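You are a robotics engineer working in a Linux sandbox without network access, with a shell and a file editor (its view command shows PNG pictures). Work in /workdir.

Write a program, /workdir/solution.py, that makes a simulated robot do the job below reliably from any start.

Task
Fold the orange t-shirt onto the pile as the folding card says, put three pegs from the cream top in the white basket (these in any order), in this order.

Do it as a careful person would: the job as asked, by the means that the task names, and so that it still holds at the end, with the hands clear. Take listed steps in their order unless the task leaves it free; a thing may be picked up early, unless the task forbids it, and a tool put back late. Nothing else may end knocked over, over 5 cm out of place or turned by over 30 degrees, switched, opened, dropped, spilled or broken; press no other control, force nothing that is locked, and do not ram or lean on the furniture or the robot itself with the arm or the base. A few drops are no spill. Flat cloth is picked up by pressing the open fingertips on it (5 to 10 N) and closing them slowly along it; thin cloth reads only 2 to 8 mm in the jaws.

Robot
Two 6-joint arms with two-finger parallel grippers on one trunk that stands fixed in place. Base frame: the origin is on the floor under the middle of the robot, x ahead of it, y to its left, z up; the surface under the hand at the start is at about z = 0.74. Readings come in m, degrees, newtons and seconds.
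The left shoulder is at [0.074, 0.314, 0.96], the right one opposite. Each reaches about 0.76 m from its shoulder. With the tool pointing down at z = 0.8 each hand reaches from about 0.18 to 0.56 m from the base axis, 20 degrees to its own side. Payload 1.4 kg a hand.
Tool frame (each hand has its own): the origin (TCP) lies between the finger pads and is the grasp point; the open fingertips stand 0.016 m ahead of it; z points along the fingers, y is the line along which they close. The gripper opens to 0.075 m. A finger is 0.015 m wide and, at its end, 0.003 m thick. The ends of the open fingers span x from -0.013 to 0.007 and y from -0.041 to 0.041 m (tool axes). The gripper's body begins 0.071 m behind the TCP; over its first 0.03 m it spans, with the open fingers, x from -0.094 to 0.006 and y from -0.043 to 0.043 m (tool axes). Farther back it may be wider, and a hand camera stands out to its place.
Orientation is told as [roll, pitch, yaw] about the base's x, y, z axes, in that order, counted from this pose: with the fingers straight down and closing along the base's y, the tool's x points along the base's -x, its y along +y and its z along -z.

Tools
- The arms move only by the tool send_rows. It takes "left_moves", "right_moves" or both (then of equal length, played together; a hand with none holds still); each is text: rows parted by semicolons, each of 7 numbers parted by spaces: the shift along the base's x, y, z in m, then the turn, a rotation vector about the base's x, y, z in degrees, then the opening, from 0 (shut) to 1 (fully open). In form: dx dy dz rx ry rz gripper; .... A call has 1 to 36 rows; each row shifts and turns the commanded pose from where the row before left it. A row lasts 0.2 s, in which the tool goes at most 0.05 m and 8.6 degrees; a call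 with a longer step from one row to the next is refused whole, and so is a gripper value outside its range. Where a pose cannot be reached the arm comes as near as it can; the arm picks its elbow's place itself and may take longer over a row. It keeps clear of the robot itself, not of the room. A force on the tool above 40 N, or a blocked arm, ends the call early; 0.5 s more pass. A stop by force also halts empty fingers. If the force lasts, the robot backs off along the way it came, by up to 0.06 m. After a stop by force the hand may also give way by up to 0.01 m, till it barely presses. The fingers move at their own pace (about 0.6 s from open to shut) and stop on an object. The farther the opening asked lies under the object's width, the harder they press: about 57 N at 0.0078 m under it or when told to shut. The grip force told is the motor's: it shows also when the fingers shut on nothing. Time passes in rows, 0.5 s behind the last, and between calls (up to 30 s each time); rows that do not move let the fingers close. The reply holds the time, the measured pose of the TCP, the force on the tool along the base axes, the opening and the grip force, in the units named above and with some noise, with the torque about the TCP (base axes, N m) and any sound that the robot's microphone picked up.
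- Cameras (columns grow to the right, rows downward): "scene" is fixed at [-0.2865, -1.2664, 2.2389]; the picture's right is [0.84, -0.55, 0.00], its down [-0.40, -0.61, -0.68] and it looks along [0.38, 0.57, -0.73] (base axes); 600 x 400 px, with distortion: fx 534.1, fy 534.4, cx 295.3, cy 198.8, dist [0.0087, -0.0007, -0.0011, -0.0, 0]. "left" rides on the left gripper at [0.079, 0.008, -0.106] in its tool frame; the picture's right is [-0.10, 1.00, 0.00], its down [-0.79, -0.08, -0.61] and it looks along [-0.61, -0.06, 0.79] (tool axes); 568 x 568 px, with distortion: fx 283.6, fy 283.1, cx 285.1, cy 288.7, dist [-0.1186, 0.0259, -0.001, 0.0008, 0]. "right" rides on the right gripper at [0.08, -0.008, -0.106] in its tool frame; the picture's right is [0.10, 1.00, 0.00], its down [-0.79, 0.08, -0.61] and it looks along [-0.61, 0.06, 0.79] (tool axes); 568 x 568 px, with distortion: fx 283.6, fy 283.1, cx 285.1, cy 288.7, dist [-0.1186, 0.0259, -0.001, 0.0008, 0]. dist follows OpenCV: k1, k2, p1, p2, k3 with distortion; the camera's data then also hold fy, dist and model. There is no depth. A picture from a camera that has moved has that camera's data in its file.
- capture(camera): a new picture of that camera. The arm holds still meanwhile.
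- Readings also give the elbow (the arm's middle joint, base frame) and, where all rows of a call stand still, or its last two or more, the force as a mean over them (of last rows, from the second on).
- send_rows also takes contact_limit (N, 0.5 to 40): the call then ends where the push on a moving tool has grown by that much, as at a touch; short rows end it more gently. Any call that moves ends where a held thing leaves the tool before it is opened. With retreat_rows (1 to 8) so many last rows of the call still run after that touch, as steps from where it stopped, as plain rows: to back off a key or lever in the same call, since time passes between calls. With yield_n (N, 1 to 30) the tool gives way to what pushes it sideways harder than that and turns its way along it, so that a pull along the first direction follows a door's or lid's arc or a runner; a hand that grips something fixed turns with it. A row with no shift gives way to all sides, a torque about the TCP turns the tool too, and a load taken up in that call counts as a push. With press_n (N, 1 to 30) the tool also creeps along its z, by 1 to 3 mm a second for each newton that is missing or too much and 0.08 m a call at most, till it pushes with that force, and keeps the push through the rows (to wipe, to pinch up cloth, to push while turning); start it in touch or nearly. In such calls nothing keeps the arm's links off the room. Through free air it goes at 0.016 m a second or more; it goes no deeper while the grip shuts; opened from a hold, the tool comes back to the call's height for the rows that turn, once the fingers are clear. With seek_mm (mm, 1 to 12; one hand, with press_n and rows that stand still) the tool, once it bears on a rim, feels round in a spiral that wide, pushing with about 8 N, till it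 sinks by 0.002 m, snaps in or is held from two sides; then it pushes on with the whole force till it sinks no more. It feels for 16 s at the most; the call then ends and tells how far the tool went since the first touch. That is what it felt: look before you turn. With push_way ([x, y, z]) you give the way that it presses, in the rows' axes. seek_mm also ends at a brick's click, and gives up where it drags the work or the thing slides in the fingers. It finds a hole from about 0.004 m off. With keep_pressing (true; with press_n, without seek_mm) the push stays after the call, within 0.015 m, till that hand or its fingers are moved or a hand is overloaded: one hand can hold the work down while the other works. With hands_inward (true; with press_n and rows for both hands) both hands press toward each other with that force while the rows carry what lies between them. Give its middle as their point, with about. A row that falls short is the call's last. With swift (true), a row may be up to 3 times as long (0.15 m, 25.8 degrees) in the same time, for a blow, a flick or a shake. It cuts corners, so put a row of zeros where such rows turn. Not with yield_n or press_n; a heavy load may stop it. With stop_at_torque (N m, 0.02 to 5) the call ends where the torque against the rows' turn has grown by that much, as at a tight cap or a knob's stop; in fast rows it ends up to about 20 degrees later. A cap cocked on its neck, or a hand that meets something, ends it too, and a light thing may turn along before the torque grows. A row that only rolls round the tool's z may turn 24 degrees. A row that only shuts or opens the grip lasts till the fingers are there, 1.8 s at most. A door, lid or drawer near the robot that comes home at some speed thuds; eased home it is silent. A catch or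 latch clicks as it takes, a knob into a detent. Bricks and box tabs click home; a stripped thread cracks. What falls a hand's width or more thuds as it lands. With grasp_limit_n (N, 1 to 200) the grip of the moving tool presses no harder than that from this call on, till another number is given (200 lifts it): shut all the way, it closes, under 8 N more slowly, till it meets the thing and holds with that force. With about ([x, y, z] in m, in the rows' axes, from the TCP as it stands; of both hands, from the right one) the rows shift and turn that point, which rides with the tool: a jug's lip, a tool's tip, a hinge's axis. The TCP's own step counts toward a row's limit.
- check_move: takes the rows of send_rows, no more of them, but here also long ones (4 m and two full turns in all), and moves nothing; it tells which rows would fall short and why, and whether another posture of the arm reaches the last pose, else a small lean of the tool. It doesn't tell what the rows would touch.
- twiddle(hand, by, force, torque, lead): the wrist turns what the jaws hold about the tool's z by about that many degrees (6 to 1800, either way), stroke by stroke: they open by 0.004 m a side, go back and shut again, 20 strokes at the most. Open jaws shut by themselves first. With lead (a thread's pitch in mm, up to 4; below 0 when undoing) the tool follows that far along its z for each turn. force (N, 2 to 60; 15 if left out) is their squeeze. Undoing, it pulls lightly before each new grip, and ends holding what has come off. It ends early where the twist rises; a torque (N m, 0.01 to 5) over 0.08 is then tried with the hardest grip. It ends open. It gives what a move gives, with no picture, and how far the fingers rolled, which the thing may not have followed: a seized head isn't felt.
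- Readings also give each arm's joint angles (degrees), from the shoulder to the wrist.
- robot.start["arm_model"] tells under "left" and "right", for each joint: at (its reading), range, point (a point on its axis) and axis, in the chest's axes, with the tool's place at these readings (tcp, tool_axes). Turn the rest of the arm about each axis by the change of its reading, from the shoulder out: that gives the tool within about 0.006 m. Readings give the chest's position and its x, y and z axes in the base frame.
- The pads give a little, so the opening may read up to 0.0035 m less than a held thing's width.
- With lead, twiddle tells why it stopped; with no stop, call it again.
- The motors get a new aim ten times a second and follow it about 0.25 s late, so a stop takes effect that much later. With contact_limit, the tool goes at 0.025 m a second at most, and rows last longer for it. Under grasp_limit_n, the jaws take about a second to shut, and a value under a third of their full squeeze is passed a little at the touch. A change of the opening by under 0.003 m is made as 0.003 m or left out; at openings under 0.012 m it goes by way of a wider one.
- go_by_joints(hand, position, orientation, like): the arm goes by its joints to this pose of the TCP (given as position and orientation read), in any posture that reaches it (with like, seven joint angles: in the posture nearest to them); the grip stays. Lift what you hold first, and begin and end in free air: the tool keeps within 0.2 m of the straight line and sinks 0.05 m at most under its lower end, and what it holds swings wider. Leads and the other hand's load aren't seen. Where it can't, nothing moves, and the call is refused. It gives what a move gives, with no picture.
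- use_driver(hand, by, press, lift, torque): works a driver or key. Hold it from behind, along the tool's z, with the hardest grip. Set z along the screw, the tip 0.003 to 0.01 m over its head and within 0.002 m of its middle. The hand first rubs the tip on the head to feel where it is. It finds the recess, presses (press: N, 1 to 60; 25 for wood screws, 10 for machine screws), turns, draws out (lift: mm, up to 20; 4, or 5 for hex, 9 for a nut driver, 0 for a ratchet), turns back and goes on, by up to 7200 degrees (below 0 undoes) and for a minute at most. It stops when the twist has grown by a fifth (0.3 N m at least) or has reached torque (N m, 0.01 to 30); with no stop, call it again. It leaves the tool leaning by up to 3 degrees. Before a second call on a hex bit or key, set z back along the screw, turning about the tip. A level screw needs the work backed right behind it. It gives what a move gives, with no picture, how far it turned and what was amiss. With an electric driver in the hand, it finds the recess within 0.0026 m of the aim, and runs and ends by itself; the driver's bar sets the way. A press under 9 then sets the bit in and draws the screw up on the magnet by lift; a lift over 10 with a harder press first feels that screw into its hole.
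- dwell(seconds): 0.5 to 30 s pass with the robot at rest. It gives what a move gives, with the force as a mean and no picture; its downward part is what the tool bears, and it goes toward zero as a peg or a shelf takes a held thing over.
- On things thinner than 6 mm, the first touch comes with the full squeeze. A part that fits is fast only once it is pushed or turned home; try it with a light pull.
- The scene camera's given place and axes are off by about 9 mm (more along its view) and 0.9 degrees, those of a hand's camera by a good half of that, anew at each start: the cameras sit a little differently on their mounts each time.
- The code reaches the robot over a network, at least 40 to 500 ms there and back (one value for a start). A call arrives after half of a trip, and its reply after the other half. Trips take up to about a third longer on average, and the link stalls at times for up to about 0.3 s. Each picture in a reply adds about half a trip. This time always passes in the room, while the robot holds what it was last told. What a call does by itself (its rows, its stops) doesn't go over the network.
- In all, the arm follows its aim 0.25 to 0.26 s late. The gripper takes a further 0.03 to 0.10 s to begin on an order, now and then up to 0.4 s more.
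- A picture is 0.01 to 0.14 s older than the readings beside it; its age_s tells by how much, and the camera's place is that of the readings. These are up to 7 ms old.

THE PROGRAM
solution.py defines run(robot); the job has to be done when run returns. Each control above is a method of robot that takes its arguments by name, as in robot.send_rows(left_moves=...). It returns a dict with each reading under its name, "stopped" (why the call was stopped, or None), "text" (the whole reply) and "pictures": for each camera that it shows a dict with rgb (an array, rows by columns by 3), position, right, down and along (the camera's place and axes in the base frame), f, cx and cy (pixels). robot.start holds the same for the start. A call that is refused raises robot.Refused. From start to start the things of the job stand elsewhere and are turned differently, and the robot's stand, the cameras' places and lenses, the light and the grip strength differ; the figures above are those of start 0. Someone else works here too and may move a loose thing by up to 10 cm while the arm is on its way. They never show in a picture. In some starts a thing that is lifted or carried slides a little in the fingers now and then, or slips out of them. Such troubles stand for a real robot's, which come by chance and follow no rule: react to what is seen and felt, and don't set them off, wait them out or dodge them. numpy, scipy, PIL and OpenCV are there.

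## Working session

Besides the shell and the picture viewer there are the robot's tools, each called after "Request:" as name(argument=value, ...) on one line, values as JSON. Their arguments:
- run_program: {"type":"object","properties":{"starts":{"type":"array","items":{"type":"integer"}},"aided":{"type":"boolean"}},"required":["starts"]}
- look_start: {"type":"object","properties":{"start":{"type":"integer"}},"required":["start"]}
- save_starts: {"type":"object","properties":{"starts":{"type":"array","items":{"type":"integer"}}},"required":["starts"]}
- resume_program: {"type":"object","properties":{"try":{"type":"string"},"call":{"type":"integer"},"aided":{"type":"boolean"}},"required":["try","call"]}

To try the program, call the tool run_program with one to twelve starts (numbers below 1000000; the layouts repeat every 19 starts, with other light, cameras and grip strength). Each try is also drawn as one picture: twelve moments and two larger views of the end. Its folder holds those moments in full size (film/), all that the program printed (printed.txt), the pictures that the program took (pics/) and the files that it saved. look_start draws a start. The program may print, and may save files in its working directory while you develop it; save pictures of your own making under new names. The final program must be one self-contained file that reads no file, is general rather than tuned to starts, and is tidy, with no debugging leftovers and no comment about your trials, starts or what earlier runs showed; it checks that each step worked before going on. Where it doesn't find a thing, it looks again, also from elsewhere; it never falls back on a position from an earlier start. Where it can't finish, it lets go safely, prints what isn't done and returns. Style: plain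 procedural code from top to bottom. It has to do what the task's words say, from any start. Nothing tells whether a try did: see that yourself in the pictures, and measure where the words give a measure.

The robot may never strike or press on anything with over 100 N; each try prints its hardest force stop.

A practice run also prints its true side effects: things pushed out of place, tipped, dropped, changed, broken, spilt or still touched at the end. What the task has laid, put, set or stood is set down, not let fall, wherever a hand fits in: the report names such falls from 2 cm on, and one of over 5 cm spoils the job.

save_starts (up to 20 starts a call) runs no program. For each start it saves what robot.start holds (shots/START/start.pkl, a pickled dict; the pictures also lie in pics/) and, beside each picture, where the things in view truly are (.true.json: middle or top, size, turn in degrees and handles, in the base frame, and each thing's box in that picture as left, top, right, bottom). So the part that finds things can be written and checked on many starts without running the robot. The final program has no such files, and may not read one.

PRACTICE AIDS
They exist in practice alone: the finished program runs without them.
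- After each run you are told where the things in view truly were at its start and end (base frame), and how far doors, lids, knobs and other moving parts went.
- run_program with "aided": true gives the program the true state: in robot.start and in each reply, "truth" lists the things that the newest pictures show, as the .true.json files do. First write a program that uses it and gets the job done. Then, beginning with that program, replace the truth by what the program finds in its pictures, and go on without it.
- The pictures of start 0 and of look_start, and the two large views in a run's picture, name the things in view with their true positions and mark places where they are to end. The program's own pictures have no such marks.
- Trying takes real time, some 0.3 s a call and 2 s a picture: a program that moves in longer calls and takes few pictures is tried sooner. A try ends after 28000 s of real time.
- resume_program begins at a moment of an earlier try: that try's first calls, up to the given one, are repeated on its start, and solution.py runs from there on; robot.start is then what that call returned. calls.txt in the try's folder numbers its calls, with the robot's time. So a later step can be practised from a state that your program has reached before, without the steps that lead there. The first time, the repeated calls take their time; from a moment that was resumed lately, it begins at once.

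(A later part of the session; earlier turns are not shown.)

View /workdir/v/a.png

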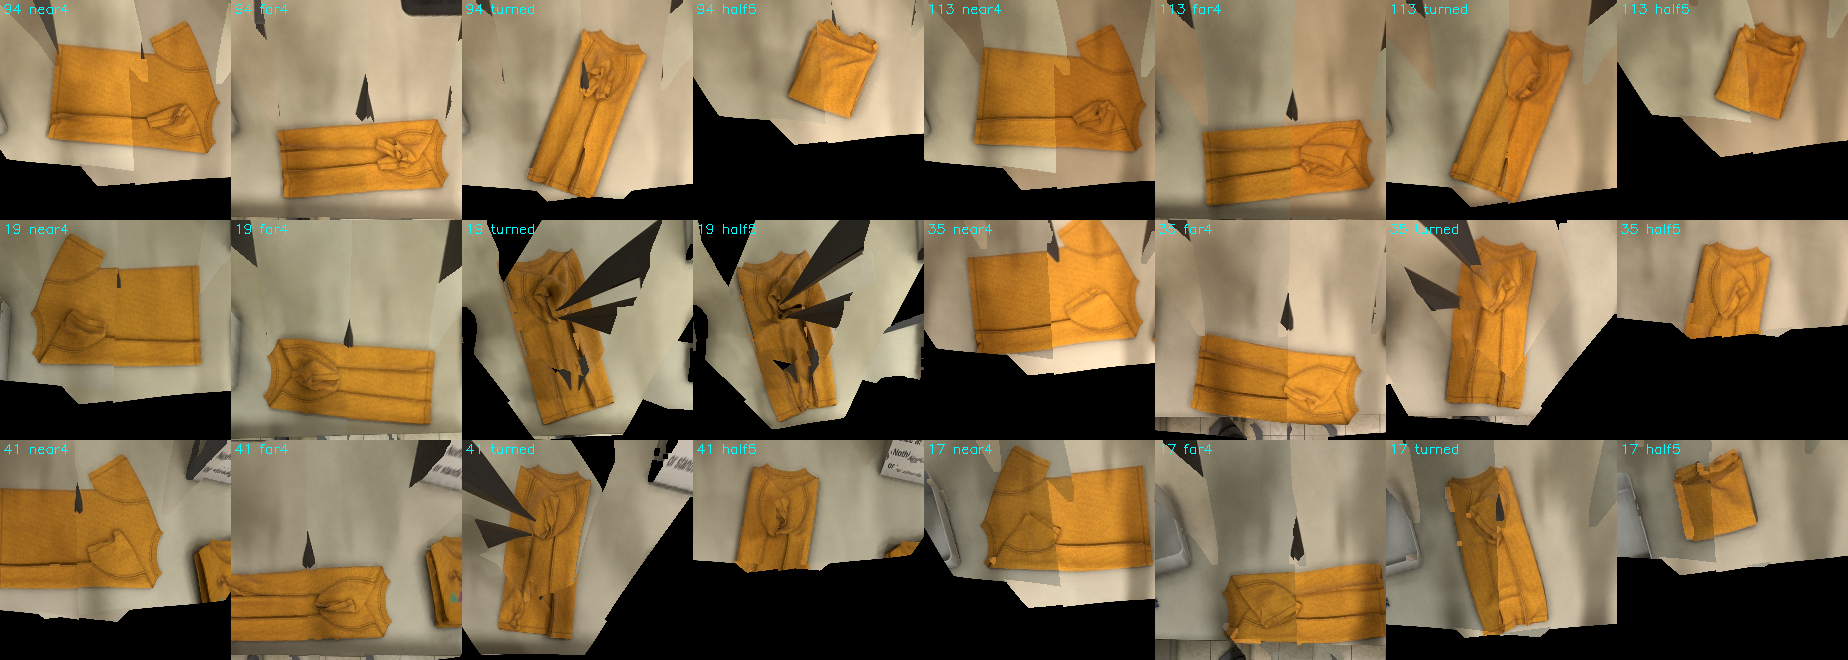

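```bash
cd /workdir; wc -l *.py; cat core.py
```

```text
   191 cloth.py
   466 core.py
    15 crop.py
    58 dev.py
    17 e1.py
    38 e10.py
    27 e11.py
    18 e2.py
    11 e3.py
    41 e4.py
    41 e5.py
   116 e6.py
   108 e7.py
    27 e8.py
   125 e9.py
    53 fit1.py
    35 fit2.py
    17 fit3.py
    33 fit4.py
    52 fit5.py
   154 fold.py
   158 half.py
    41 hm.py
    32 kin.py
    35 lay.py
    50 lib0.py
    32 meas.py
    49 mock.py
    13 mont.py
    14 obs.py
    28 sheet.py
  1065 solution.py
    22 stiff.py
    28 t1.py
    10 t2.py
    15 t3.py
    14 t4.py
    16 top.py
    10 tr.py
    56 viz.py
  3331 total
import cv2
import numpy as np
from scipy.spatial.transform import Rotation

HANDS = ("left", "right")
SIDE = {"left": 1.0, "right": -1.0}
TABLE = 0.74
CLOTH = TABLE + 0.002
TIP = 0.016
FULL_OPEN = 0.075
DOWN = np.diag([-1.0, 1.0, -1.0])
UP = np.array([0.0, 0.0, 1.0])
JOINTS = [0, 1, 3, 4, 5, 6]
WRIST_SAG = 0.021
SQUARE_ARM = np.radians([0, 0, 90, 90, 90, 0])

# Four corners of the gripper's body and its camera, in the tool's axes, and where each meets the robot's platform.
HAND_CORNERS = np.array([[0, 0.055, -0.071], [0, -0.055, -0.071], [-0.094, 0.055, -0.071], [-0.094, -0.055, -0.071],
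                         [0.079, 0, -0.106]])
PLATFORM_FRONT = np.array([0.172, 0.172, 0.172, 0.172, 0.192])
PLATFORM_TOP = np.array([0.93, 0.93, 0.93, 0.93, 0.885])

# Half the outline of the flat t-shirt: u from the hem to the collar, v from its middle line.
HALF_OUTLINE = np.array([[0.0, 0.1665], [0.261, 0.1651], [0.2446, 0.2013], [0.3407, 0.2561], [0.3974, 0.1521],
                         [0.4312, 0.066], [0.4423, 0.0527], [0.4308, 0.032], [0.4266, 0.0]])
OUTLINE = np.vstack([HALF_OUTLINE, (HALF_OUTLINE * [1, -1])[-2::-1]])


class Trouble(Exception):
    """A step could not be done."""


# ---------------------------------------------------------------- geometry

def turn(vector):
    return cv2.Rodrigues(np.asarray(vector, float))[0]


def turn_vector(matrix):
    return Rotation.from_matrix(matrix).as_rotvec()


def unit(vector):
    return np.asarray(vector, float) / max(np.linalg.norm(vector), 1e-9)


def heading(angle):
    return np.array([np.cos(angle), np.sin(angle)])


def bearing(vector):
    return np.arctan2(vector[1], vector[0])


def wrap(angle, period=2 * np.pi):
    return (angle + period / 2) % period - period / 2


def at(xy, z):
    return np.array([xy[0], xy[1], z])


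def to_world(frame, points):
    """frame is (x, y, angle) on the table."""
    c, s = heading(frame[2])
    return np.asarray(points, float) @ np.array([[c, s], [-s, c]]) + frame[:2]


def to_frame(frame, points):
    c, s = heading(frame[2])
    return (np.asarray(points, float)[..., :2] - frame[:2]) @ np.array([[c, -s], [s, c]])


def tool_axes(yaw, lean=0.0, roll=0.0):
    """Fingers down, turned by yaw, their tips swung ahead by lean and to the left by roll."""
    return turn([0, 0, yaw]) @ turn([roll, 0, 0]) @ turn([0, -lean, 0]) @ DOWN


# ---------------------------------------------------------------- the arms

def forward(arm, q):
    """TCP, tool axes, and the joints' points and axes at the joint angles q."""
    axes, shift, points, directions = np.eye(3), np.zeros(3), [], []
    for point, axis, angle in zip(arm["points"], arm["axes"], q - arm["at"]):
        points.append(axes @ point + shift)
        directions.append(axes @ axis)
        axes = axes @ turn(axis * angle)
        shift = points[-1] - axes @ point
    return axes @ arm["tcp"] + shift, axes @ arm["tool"], np.array(points), np.array(directions)


def true_forward(arm, q):
    """As forward, from the joints' readings, with the calibrated offsets, the wrist's sag and the arm's true stand."""
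    q = q + arm["offsets"]
    q[3] -= WRIST_SAG * np.sin(np.sum((q - SQUARE_ARM)[1:4]))
    tcp, tool, points, directions = forward(arm, q)
    tilt, foot = turn(arm["stand"][:3]), arm["points"][0]
    shift = foot - tilt @ foot + arm["stand"][3:]
    return tilt @ tcp + shift, tilt @ tool, points @ tilt.T + shift, directions @ tilt.T


def inverse(arm, tip, axes):
    """Joint readings that truly put the fingertips there, and how much room they leave (below 0: out of reach)."""
    tcp, tool, points, directions = arm["square"]
    untilt = turn(-arm["stand"][:3])
    tip, axes = points[0] + untilt @ (tip - arm["stand"][3:] - points[0]), untilt @ axes
    wrist0 = at(points[5], points[4][2])
    wrist = tip - TIP * axes[:, 2] - axes @ tool.T @ (tcp - wrist0)
    swing = bearing(wrist - points[0])
    m = turn([0, 0, -swing]) @ axes @ tool.T
    pitch, side, roll = np.arctan2(m[0, 2], m[2, 2]), -np.arcsin(np.clip(m[1, 2], -1, 1)), np.arctan2(m[1, 0], m[1, 1])
    link = points[3][2] - wrist0[2]
    out = np.linalg.norm((wrist - points[0])[:2]) + link * np.sin(pitch) - (points[1][0] - points[0][0])
    rise = wrist[2] + link * np.cos(pitch) - points[1][2]
    upper, fore = points[2] - points[1], points[3] - points[2]
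    a, b, span = np.linalg.norm(upper), np.linalg.norm(fore), np.hypot(out, rise)
    bend = np.arccos(np.clip((span ** 2 - a * a - b * b) / (2 * a * b), -1, 1))
    shoulder = np.arctan2(out, rise) - np.arctan2(b * np.sin(bend), a + b * np.cos(bend))
    elbow = bend - np.arctan2(fore[0], fore[2])
    change = np.array([swing * directions[0][2], shoulder, elbow, pitch + WRIST_SAG * np.sin(pitch) - shoulder - elbow,
                       side * directions[4][0], roll * directions[5][2]])
    q = SQUARE_ARM + change - arm["offsets"]
    room = min(np.min(q - arm["range"][:, 0]), np.min(arm["range"][:, 1] - q), 5 * (a + b - span))
    return q, room


def make_arm(start, hand):
    model, chest = start["arm_model"][hand], np.array(start["chest position"])
    arm = {"at": np.radians(model["at"])[JOINTS], "range": np.radians(model["range"])[JOINTS],
           "points": np.array(model["point"])[JOINTS] + chest,
           "axes": np.array([unit(model["axis"][j]) for j in JOINTS]), "tcp": np.array(model["tcp"]) + chest,
           "tool": Rotation.from_matrix(np.array(model["tool_axes"]).T).as_matrix(),
           "offsets": np.zeros(6), "mount": np.zeros(6), "stand": np.zeros(6),
           "grip": min(1.0, start[hand + "_width"] / FULL_OPEN)}
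    arm["square"] = forward(arm, SQUARE_ARM)
    arm["base"] = arm["points"][0][:2]
    arm["command"] = read_pose(start, hand)
    return arm


def read_pose(reply, hand):
    axes = Rotation.from_euler("xyz", reply[hand + "_orientation"], degrees=True).as_matrix() @ DOWN
    return np.array(reply[hand + "_position"]), axes


def read_joints(reply, hand):
    return np.radians(reply[hand + "_joint angles"])[JOINTS]


def true_pose(job, hand):
    """Where the fingertips and the tool's axes truly are."""
    tcp, axes = true_forward(job[hand], read_joints(job["reply"], hand))[:2]
    return tcp + TIP * axes[:, 2], axes


def body_gap(job, hand, tip, axes):
    """How far the gripper and its camera stay in front of the robot's own platform."""
    tcp, tool = command_for(job[hand], tip, axes)
    points = tcp + HAND_CORNERS @ tool.T
    return np.min(np.maximum(points[:, 0] - PLATFORM_FRONT, points[:, 2] - PLATFORM_TOP))


def reaches(job, hand, tip, axes, margin=0.04):
    return inverse(job[hand], tip, axes)[1] > margin and body_gap(job, hand, tip, axes) > 0


def command_for(arm, tip, axes):
    return forward(arm, inverse(arm, tip, axes)[0])[:2]


def row_text(rows):
    return "; ".join(" ".join(f"{value:.5f}" for value in row) for row in rows)


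def play(job, paths, **options):
    """Sends, for each hand, one row for each (fingertips, axes, opening) of its path; long steps are split."""
    commands = {hand: [job[hand]["command"] + (job[hand]["grip"],)]
                + [command_for(job[hand], tip, axes) + (grip,) for tip, axes, grip in path]
                for hand, path in paths.items()}
    rows = {hand: [] for hand in paths}
    for i in range(len(next(iter(paths.values())))):
        steps = {hand: np.r_[c[i + 1][0] - c[i][0], np.degrees(turn_vector(c[i + 1][1] @ c[i][1].T))]
                 for hand, c in commands.items()}
        parts = int(max(max(np.linalg.norm(s[:3]) / 0.049, np.linalg.norm(s[3:]) / 8.5) for s in steps.values())) + 1
        for hand, step in steps.items():
            grips = np.linspace(commands[hand][i][2], commands[hand][i + 1][2], parts + 1)[1:]
            rows[hand] += [np.r_[step / parts, np.clip(grip, 0, 1)] for grip in grips]
    whole = True
    for first in range(0, len(next(iter(rows.values()))), 36):
        reply = job["robot"].send_rows(**{hand + "_moves": row_text(rows[hand][first:first + 36]) for hand in rows},
                                       **options)
        job["reply"] = reply
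        whole = not reply["stopped"] and "approached as far" not in reply["text"]
        if not whole:
            break
    for hand, path in paths.items():
        arm = job[hand]
        arm["command"], arm["grip"], arm["goal"] = commands[hand][-1][:2], path[-1][2], path[-1][:2]
        if not whole:
            arm["command"], arm["goal"] = read_pose(reply, hand), true_pose(job, hand)
    return whole


def between(first, second, share):
    return (first[0] + share * (second[0] - first[0]),
            turn(share * turn_vector(second[1] @ first[1].T)) @ first[1], first[2] + share * (second[2] - first[2]))


def lay_out(job, legs):
    """legs is a list of (speed in m a row, {hand: (fingertips, axes, opening)}); None keeps what was before."""
    hands = [hand for hand in HANDS if any(hand in goals for _, goals in legs)]
    now = {hand: job[hand]["goal"] + (job[hand]["grip"],) for hand in hands}
    paths = {hand: [] for hand in hands}
    for speed, goals in legs:
        then = {hand: tuple(old if new is None else new for old, new in zip(now[hand], goals.get(hand, now[hand])))
                for hand in hands}
        count = 1 + int(max(max(np.linalg.norm(then[hand][0] - now[hand][0]) / speed,
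                                np.linalg.norm(turn_vector(then[hand][1] @ now[hand][1].T)) / 0.14) for hand in hands))
        for hand in hands:
            paths[hand] += [between(now[hand], then[hand], (i + 1) / count) for i in range(count)]
        now = then
    return paths


def move(job, *legs, **options):
    return play(job, lay_out(job, legs), **options)


# ---------------------------------------------------------------- the cameras

def as_view(job, name, picture):
    view = dict(picture, name=name)
    view["given"] = (np.array(picture["position"], float),
                     Rotation.from_matrix(np.array([picture["right"], picture["down"], picture["along"]]).T).as_matrix())
    if name in HANDS:
        tcp, axes = read_pose(job["reply"], name)
        view["q"] = read_joints(job["reply"], name)
        view["on_tool"] = (axes.T @ (view["given"][0] - tcp), axes.T @ view["given"][1])
    view["wobble"] = np.zeros(3)
    place_camera(job, view)
    return view


def place_camera(job, view):
    """Sets the view's true place and axes from the calibration."""
    if view["name"] in HANDS:
        arm = job[view["name"]]
        tcp, tool, points, directions = true_forward(arm, view["q"])
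        view["place"] = tcp + tool @ (view["on_tool"][0] + arm["mount"][3:])
        view["axes"] = turn(view["wobble"]) @ tool @ turn(arm["mount"][:3]) @ view["on_tool"][1]
        view["chain"] = (tool, points, directions)
    else:
        view["place"] = view["given"][0] + job["scene_mount"][3:]
        view["axes"] = turn(job["scene_mount"][:3]) @ view["given"][1]


def look(job, name):
    return as_view(job, name, job["robot"].capture(camera=name)["pictures"][name])


def project(view, points):
    local = (np.asarray(points, float) - view["place"]) @ view["axes"]
    depth = np.maximum(local[..., 2], 1e-3)
    x, y = local[..., 0] / depth, local[..., 1] / depth
    k1, k2, p1, p2, k3 = view.get("dist", np.zeros(5))
    r2 = np.minimum(x * x + y * y, 4.0)
    radial = 1 + r2 * (k1 + r2 * (k2 + r2 * k3))
    pixels = np.stack([view["f"] * (x * radial + 2 * p1 * x * y + p2 * (r2 + 2 * x * x)) + view["cx"],
                       view.get("fy", view["f"]) * (y * radial + p1 * (r2 + 2 * y * y) + 2 * p2 * x * y) + view["cy"]], -1)
    pixels[(local[..., 2] < 0.01) | (r2 >= 4.0)] = -1000
    return pixels


def sight_lines(view, pixels):
    """Directions of these pixels in the camera's own axes."""
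    matrix = np.array([[view["f"], 0, view["cx"]], [0, view.get("fy", view["f"]), view["cy"]], [0, 0, 1]])
    flat = cv2.undistortPointsIter(np.asarray(pixels, float).reshape(-1, 1, 2), matrix,
                                   np.array(view.get("dist", np.zeros(5)), float), None, None, (3, 20, 1e-6))[:, 0]
    return np.c_[flat, np.ones(len(flat))]


def on_level(view, lines, z):
    rays = lines @ view["axes"].T
    return view["place"] + rays * ((z - view["place"][2]) / np.minimum(rays[:, 2], -0.02))[:, None]


def grid(frame, u_range, v_range, cell):
    u, v = np.meshgrid(np.arange(*u_range, cell), np.arange(*v_range, cell), indexing="ij")
    return to_world(frame, np.stack([u, v], -1))


def sample(view, image, points, z):
    """What the image shows at these table points, taken to lie at the height z; 0 outside the picture."""
    pixels = project(view, np.dstack([points, np.full(points.shape[:2], z)])).astype(np.float32)
    return cv2.remap(image, pixels[..., 0], pixels[..., 1], cv2.INTER_LINEAR)


def smooth(view):
    if "smooth" not in view:
        view["smooth"] = cv2.GaussianBlur(view["rgb"].astype(np.float32), (0, 0), 0.7)
    return view["smooth"]


def orange_mask(view):
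    r, g, b = np.moveaxis(smooth(view), -1, 0)
    mask = (r - b > 0.40 * (r + b + 12)) & (g > 0.45 * r) & (g < 0.95 * r) & (r > 45)
    return cv2.morphologyEx(mask.astype(np.uint8), cv2.MORPH_OPEN, np.ones((3, 3), np.uint8))


def bare_mask(view):
    """Light, nearly grey pixels: the table top and the like, but not the robot's dark parts."""
    r, g, b = np.moveaxis(smooth(view), -1, 0)
    return ((np.abs(r - b) < 0.3 * (r + b)) & (g > 0.55 * np.percentile(g[::4, ::4], 85))).astype(np.uint8)


def orange_edges(view, step=3):
    """Sight lines to the places where orange cloth borders on the light table, and to points just outside them."""
    mask, image = orange_mask(view), smooth(view)
    contours = [c[::step, 0] for c in cv2.findContours(mask, cv2.RETR_LIST, cv2.CHAIN_APPROX_NONE)[0] if len(c) > 40]
    pixels = np.vstack(contours + [np.zeros((0, 2), int)])
    pixels = pixels[np.all((pixels > 6) & (pixels < np.array(mask.shape[::-1]) - 7), axis=1)]
    if len(pixels) == 0:
        return np.zeros((0, 3)), np.zeros((0, 3))
    soft = cv2.GaussianBlur(mask.astype(np.float32), (0, 0), 1.5)
    outward = -np.stack([cv2.Sobel(soft, cv2.CV_32F, *d)[pixels[:, 1], pixels[:, 0]] for d in ((1, 0), (0, 1))], 1)
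    outward /= np.linalg.norm(outward, axis=1)[:, None] + 1e-9
    across = (pixels[:, None] + outward[:, None] * np.arange(-4, 5.1, 0.5)[None, :, None]).astype(np.float32)
    profile = cv2.remap(image, across[..., 0], across[..., 1], cv2.INTER_LINEAR)
    inside, outside = profile[:, :2].mean(1), profile[:, -2:].mean(1)
    clear = (outside[:, 1] > 0.75 * inside[:, 1]) & (outside[:, 2] > inside[:, 2] + 25)
    blue = (profile[..., 2] - inside[:, 2:]) / np.maximum(outside[:, 2:] - inside[:, 2:], 1)
    edge = pixels + outward * (0.5 * np.clip(1 - blue, 0, 1).sum(1) - 4.25)[:, None]
    along = outward[:, ::-1] * [1, -1]
    return sight_lines(view, edge)[clear], sight_lines(view, edge + along)[clear]


def edges_on_table(view, z=CLOTH):
    """The cloth's edge as points at the height z, with their outward normals."""
    if "edges" not in view:
        view["edges"] = orange_edges(view)
    points, beside = (on_level(view, lines, z) for lines in view["edges"])
    along = (beside - points)[:, :2]
    return points, along[:, ::-1] * [1, -1] / (np.linalg.norm(along, axis=1)[:, None] + 1e-9)


def match_outline(frame, outline, points, normals, used=None):
    """For each edge point: its distance outside the nearest side that faces its way, that side's normal, and the gap."""
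    corners = to_world(frame, outline)
    sides = np.roll(corners, -1, 0) - corners
    lengths = np.linalg.norm(sides, axis=1)
    facing = sides[:, ::-1] * [-1, 1] / lengths[:, None]
    offset = points[:, None, :2] - corners
    share = np.clip((offset * sides).sum(-1) / lengths ** 2, 0, 1)
    gap = np.linalg.norm(offset - share[..., None] * sides, axis=-1) + (normals @ facing.T < 0.75)
    if used is not None:
        gap[:, ~used] += 1
    side, each = gap.argmin(1), np.arange(len(points))
    return (offset[each, side] * facing[side]).sum(1), facing[side], gap[each, side]


def find_shirt(views):
    """The flat shirt's frame, roughly, and the share of it that was seen."""
    cell, origin = 0.008, np.array([-0.1, -1.1, 0.0])
    points = grid(origin, (0, 1.3), (0, 2.1), cell)
    votes = sum(sample(view, orange_mask(view).astype(np.float32) - bare_mask(view), points, CLOTH) for view in views)
    votes = np.clip(votes, -1, 1)
    middle, best = np.array([0.23, 0.0]), (-np.inf, None)
    for angle in np.radians(np.arange(0, 360, 5)):
        shape = np.zeros((85, 85), np.float32)
        corners = to_world(np.array([0, 0, angle]), OUTLINE - middle) / cell + 42
        cv2.fillPoly(shape, [np.round(corners[:, ::-1]).astype(np.int32)], 1.0)
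        rim = cv2.dilate(shape, np.ones((7, 7), np.uint8)) - shape
        score = cv2.matchTemplate(votes, shape - rim, cv2.TM_CCORR) / (shape.sum() + rim.sum())
        i, j = np.unravel_index(score.argmax(), score.shape)
        if score[i, j] > best[0]:
            centre = origin[:2] + (np.array([i, j]) + 42) * cell
            best = (score[i, j], np.r_[centre - middle[0] * heading(angle), angle])
    return best[1], best[0]


def calibrate(job, views, shirt, touches=()):
    """Fits the shirt's frame, the joints' offsets and the cameras' mounts so that all views show the shirt's outline,
    and so that the fingertips lie on it at the touches (hand, joint readings).

    Returns the frame and, for each view, how many edge points agree with it.
    """
    arm_spread = np.r_[np.radians([0.8, 1.2, 1.6, 2.8, 2.3, 1.8]), [0.006] * 3, [0.003] * 3,
                       0.009, 0.007, 0.0001, 0.006, 0.005, 0.004]
    spread = np.r_[0.05, 0.05, 0.1, [0.016] * 3, [0.012] * 3, arm_spread, arm_spread, [0.003] * 3 * len(views)]
    first = {"left": 9, "right": 27}
    x = np.concatenate([np.zeros(3), job["scene_mount"]] + [job[hand][key] for hand in HANDS for key in ("offsets", "mount", "stand")]
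                       + [view["wobble"] for view in views])
    for scale in (40, 40, 30, 30, 20, 20, 14, 10, 7, 5, 3.5, 2.5, 2, 1.5, 1.5):
        normal, pull, agreeing = np.diag(spread ** -2.0), -x / spread ** 2, []
        frame = shirt + x[:3]
        for k, view in enumerate(views):
            place_camera(job, view)
            points, normals = edges_on_table(view)
            error, facing, gap = match_outline(frame, OUTLINE, points, normals)
            rays = points - view["place"]
            distance = np.linalg.norm(rays, axis=1)
            pixel = distance ** 2 / -rays[:, 2] / view["f"]
            push = np.c_[facing, -(facing * rays[:, :2]).sum(1) / rays[:, 2]]
            slope = np.zeros((len(points), len(x)))
            lever = points[:, :2] - frame[:2]
            slope[:, :3] = -np.c_[facing, lever[:, 0] * facing[:, 1] - lever[:, 1] * facing[:, 0]]
            swing = np.cross(rays, push)
            if view["name"] in HANDS:
                tool, pivots, directions = view["chain"]
                by_joint = (np.cross(points[:, None] - pivots, push[:, None]) * directions).sum(-1)
                i = first[view["name"]]
                slope[:, i:i + 18] = np.c_[by_joint, swing @ tool, push @ tool, np.cross(points - pivots[0], push), push]
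                slope[:, 45 + 3 * k:48 + 3 * k] = swing
            else:
                slope[:, 3:9] = np.c_[swing, push]
            near = pixel * (scale if view["name"] in HANDS else max(0.3 * scale, 1.0))
            weight = (distance < 2.5) / (1 + (gap / near) ** 2) ** 2 / (2 * pixel + 1.5 * near) ** 2
            normal += slope.T @ (slope * weight[:, None])
            pull -= slope.T @ (error * weight)
            agreeing.append(int((gap < near).sum()))
        for hand, q in touches:
            tcp, tool, pivots, directions = true_forward(job[hand], q)
            tip, slope = tcp + TIP * tool[:, 2], np.zeros(len(x))
            slope[first[hand]:first[hand] + 18] = np.r_[np.cross(directions, tip - pivots)[:, 2], np.zeros(6),
                                                        np.cross(tip - pivots[0], UP), UP]
            normal += np.outer(slope, slope) / 0.0005 ** 2
            pull -= slope * (tip[2] - CLOTH) / 0.0005 ** 2
        x += np.linalg.solve(normal, pull)
        job["scene_mount"] = x[3:9].copy()
        for hand, i in first.items():
            job[hand]["offsets"], job[hand]["mount"], job[hand]["stand"] = x[i:i + 18].reshape(3, 6).copy()
        for k, view in enumerate(views):
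            view["wobble"] = x[45 + 3 * k:48 + 3 * k].copy()
    for view in views:
        place_camera(job, view)
    for hand in HANDS:
        job[hand]["goal"] = true_pose(job, hand)
    return shirt + x[:3], agreeing


def within_reach(job, hand, tip, axes, most_lean=0.6):
    """The pose leaned away from the arm's base as far as needed, and shifted if that is not enough."""
    outward = at(unit(tip[:2] - job[hand]["base"]), 0)
    for back in (0, 0.01, 0.02, 0.03, 0.045, 0.06, 0.08, 0.11, 0.15, 0.2, 0.3):
        for lean in np.arange(0, most_lean + 1e-6, 0.02):
            place, leaned = tip - back * outward, turn(lean * np.cross(outward, UP)) @ axes
            if inverse(job[hand], place, leaned)[1] > 0.07:
                while body_gap(job, hand, place, leaned) < 0:
                    place = place + [0.002, 0, 0]
                return place, leaned
    raise Trouble("a place is out of the arm's reach")


def visit(job, poses, grip=1.0):
    """Takes the hands to (fingertips, yaw, lean) and returns their pictures."""
    move(job, (0.045, {hand: within_reach(job, hand, np.array(tip), tool_axes(yaw, lean)) + (grip,)
                       for hand, (tip, yaw, lean) in poses.items()}), (0.045, {}))
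    return [look(job, hand) for hand in poses]


def begin(robot):
    job = {"robot": robot, "reply": robot.start, "scene_mount": np.zeros(6)}
    for hand in HANDS:
        job[hand] = make_arm(robot.start, hand)
        job[hand]["goal"] = true_pose(job, hand)
    return job
```

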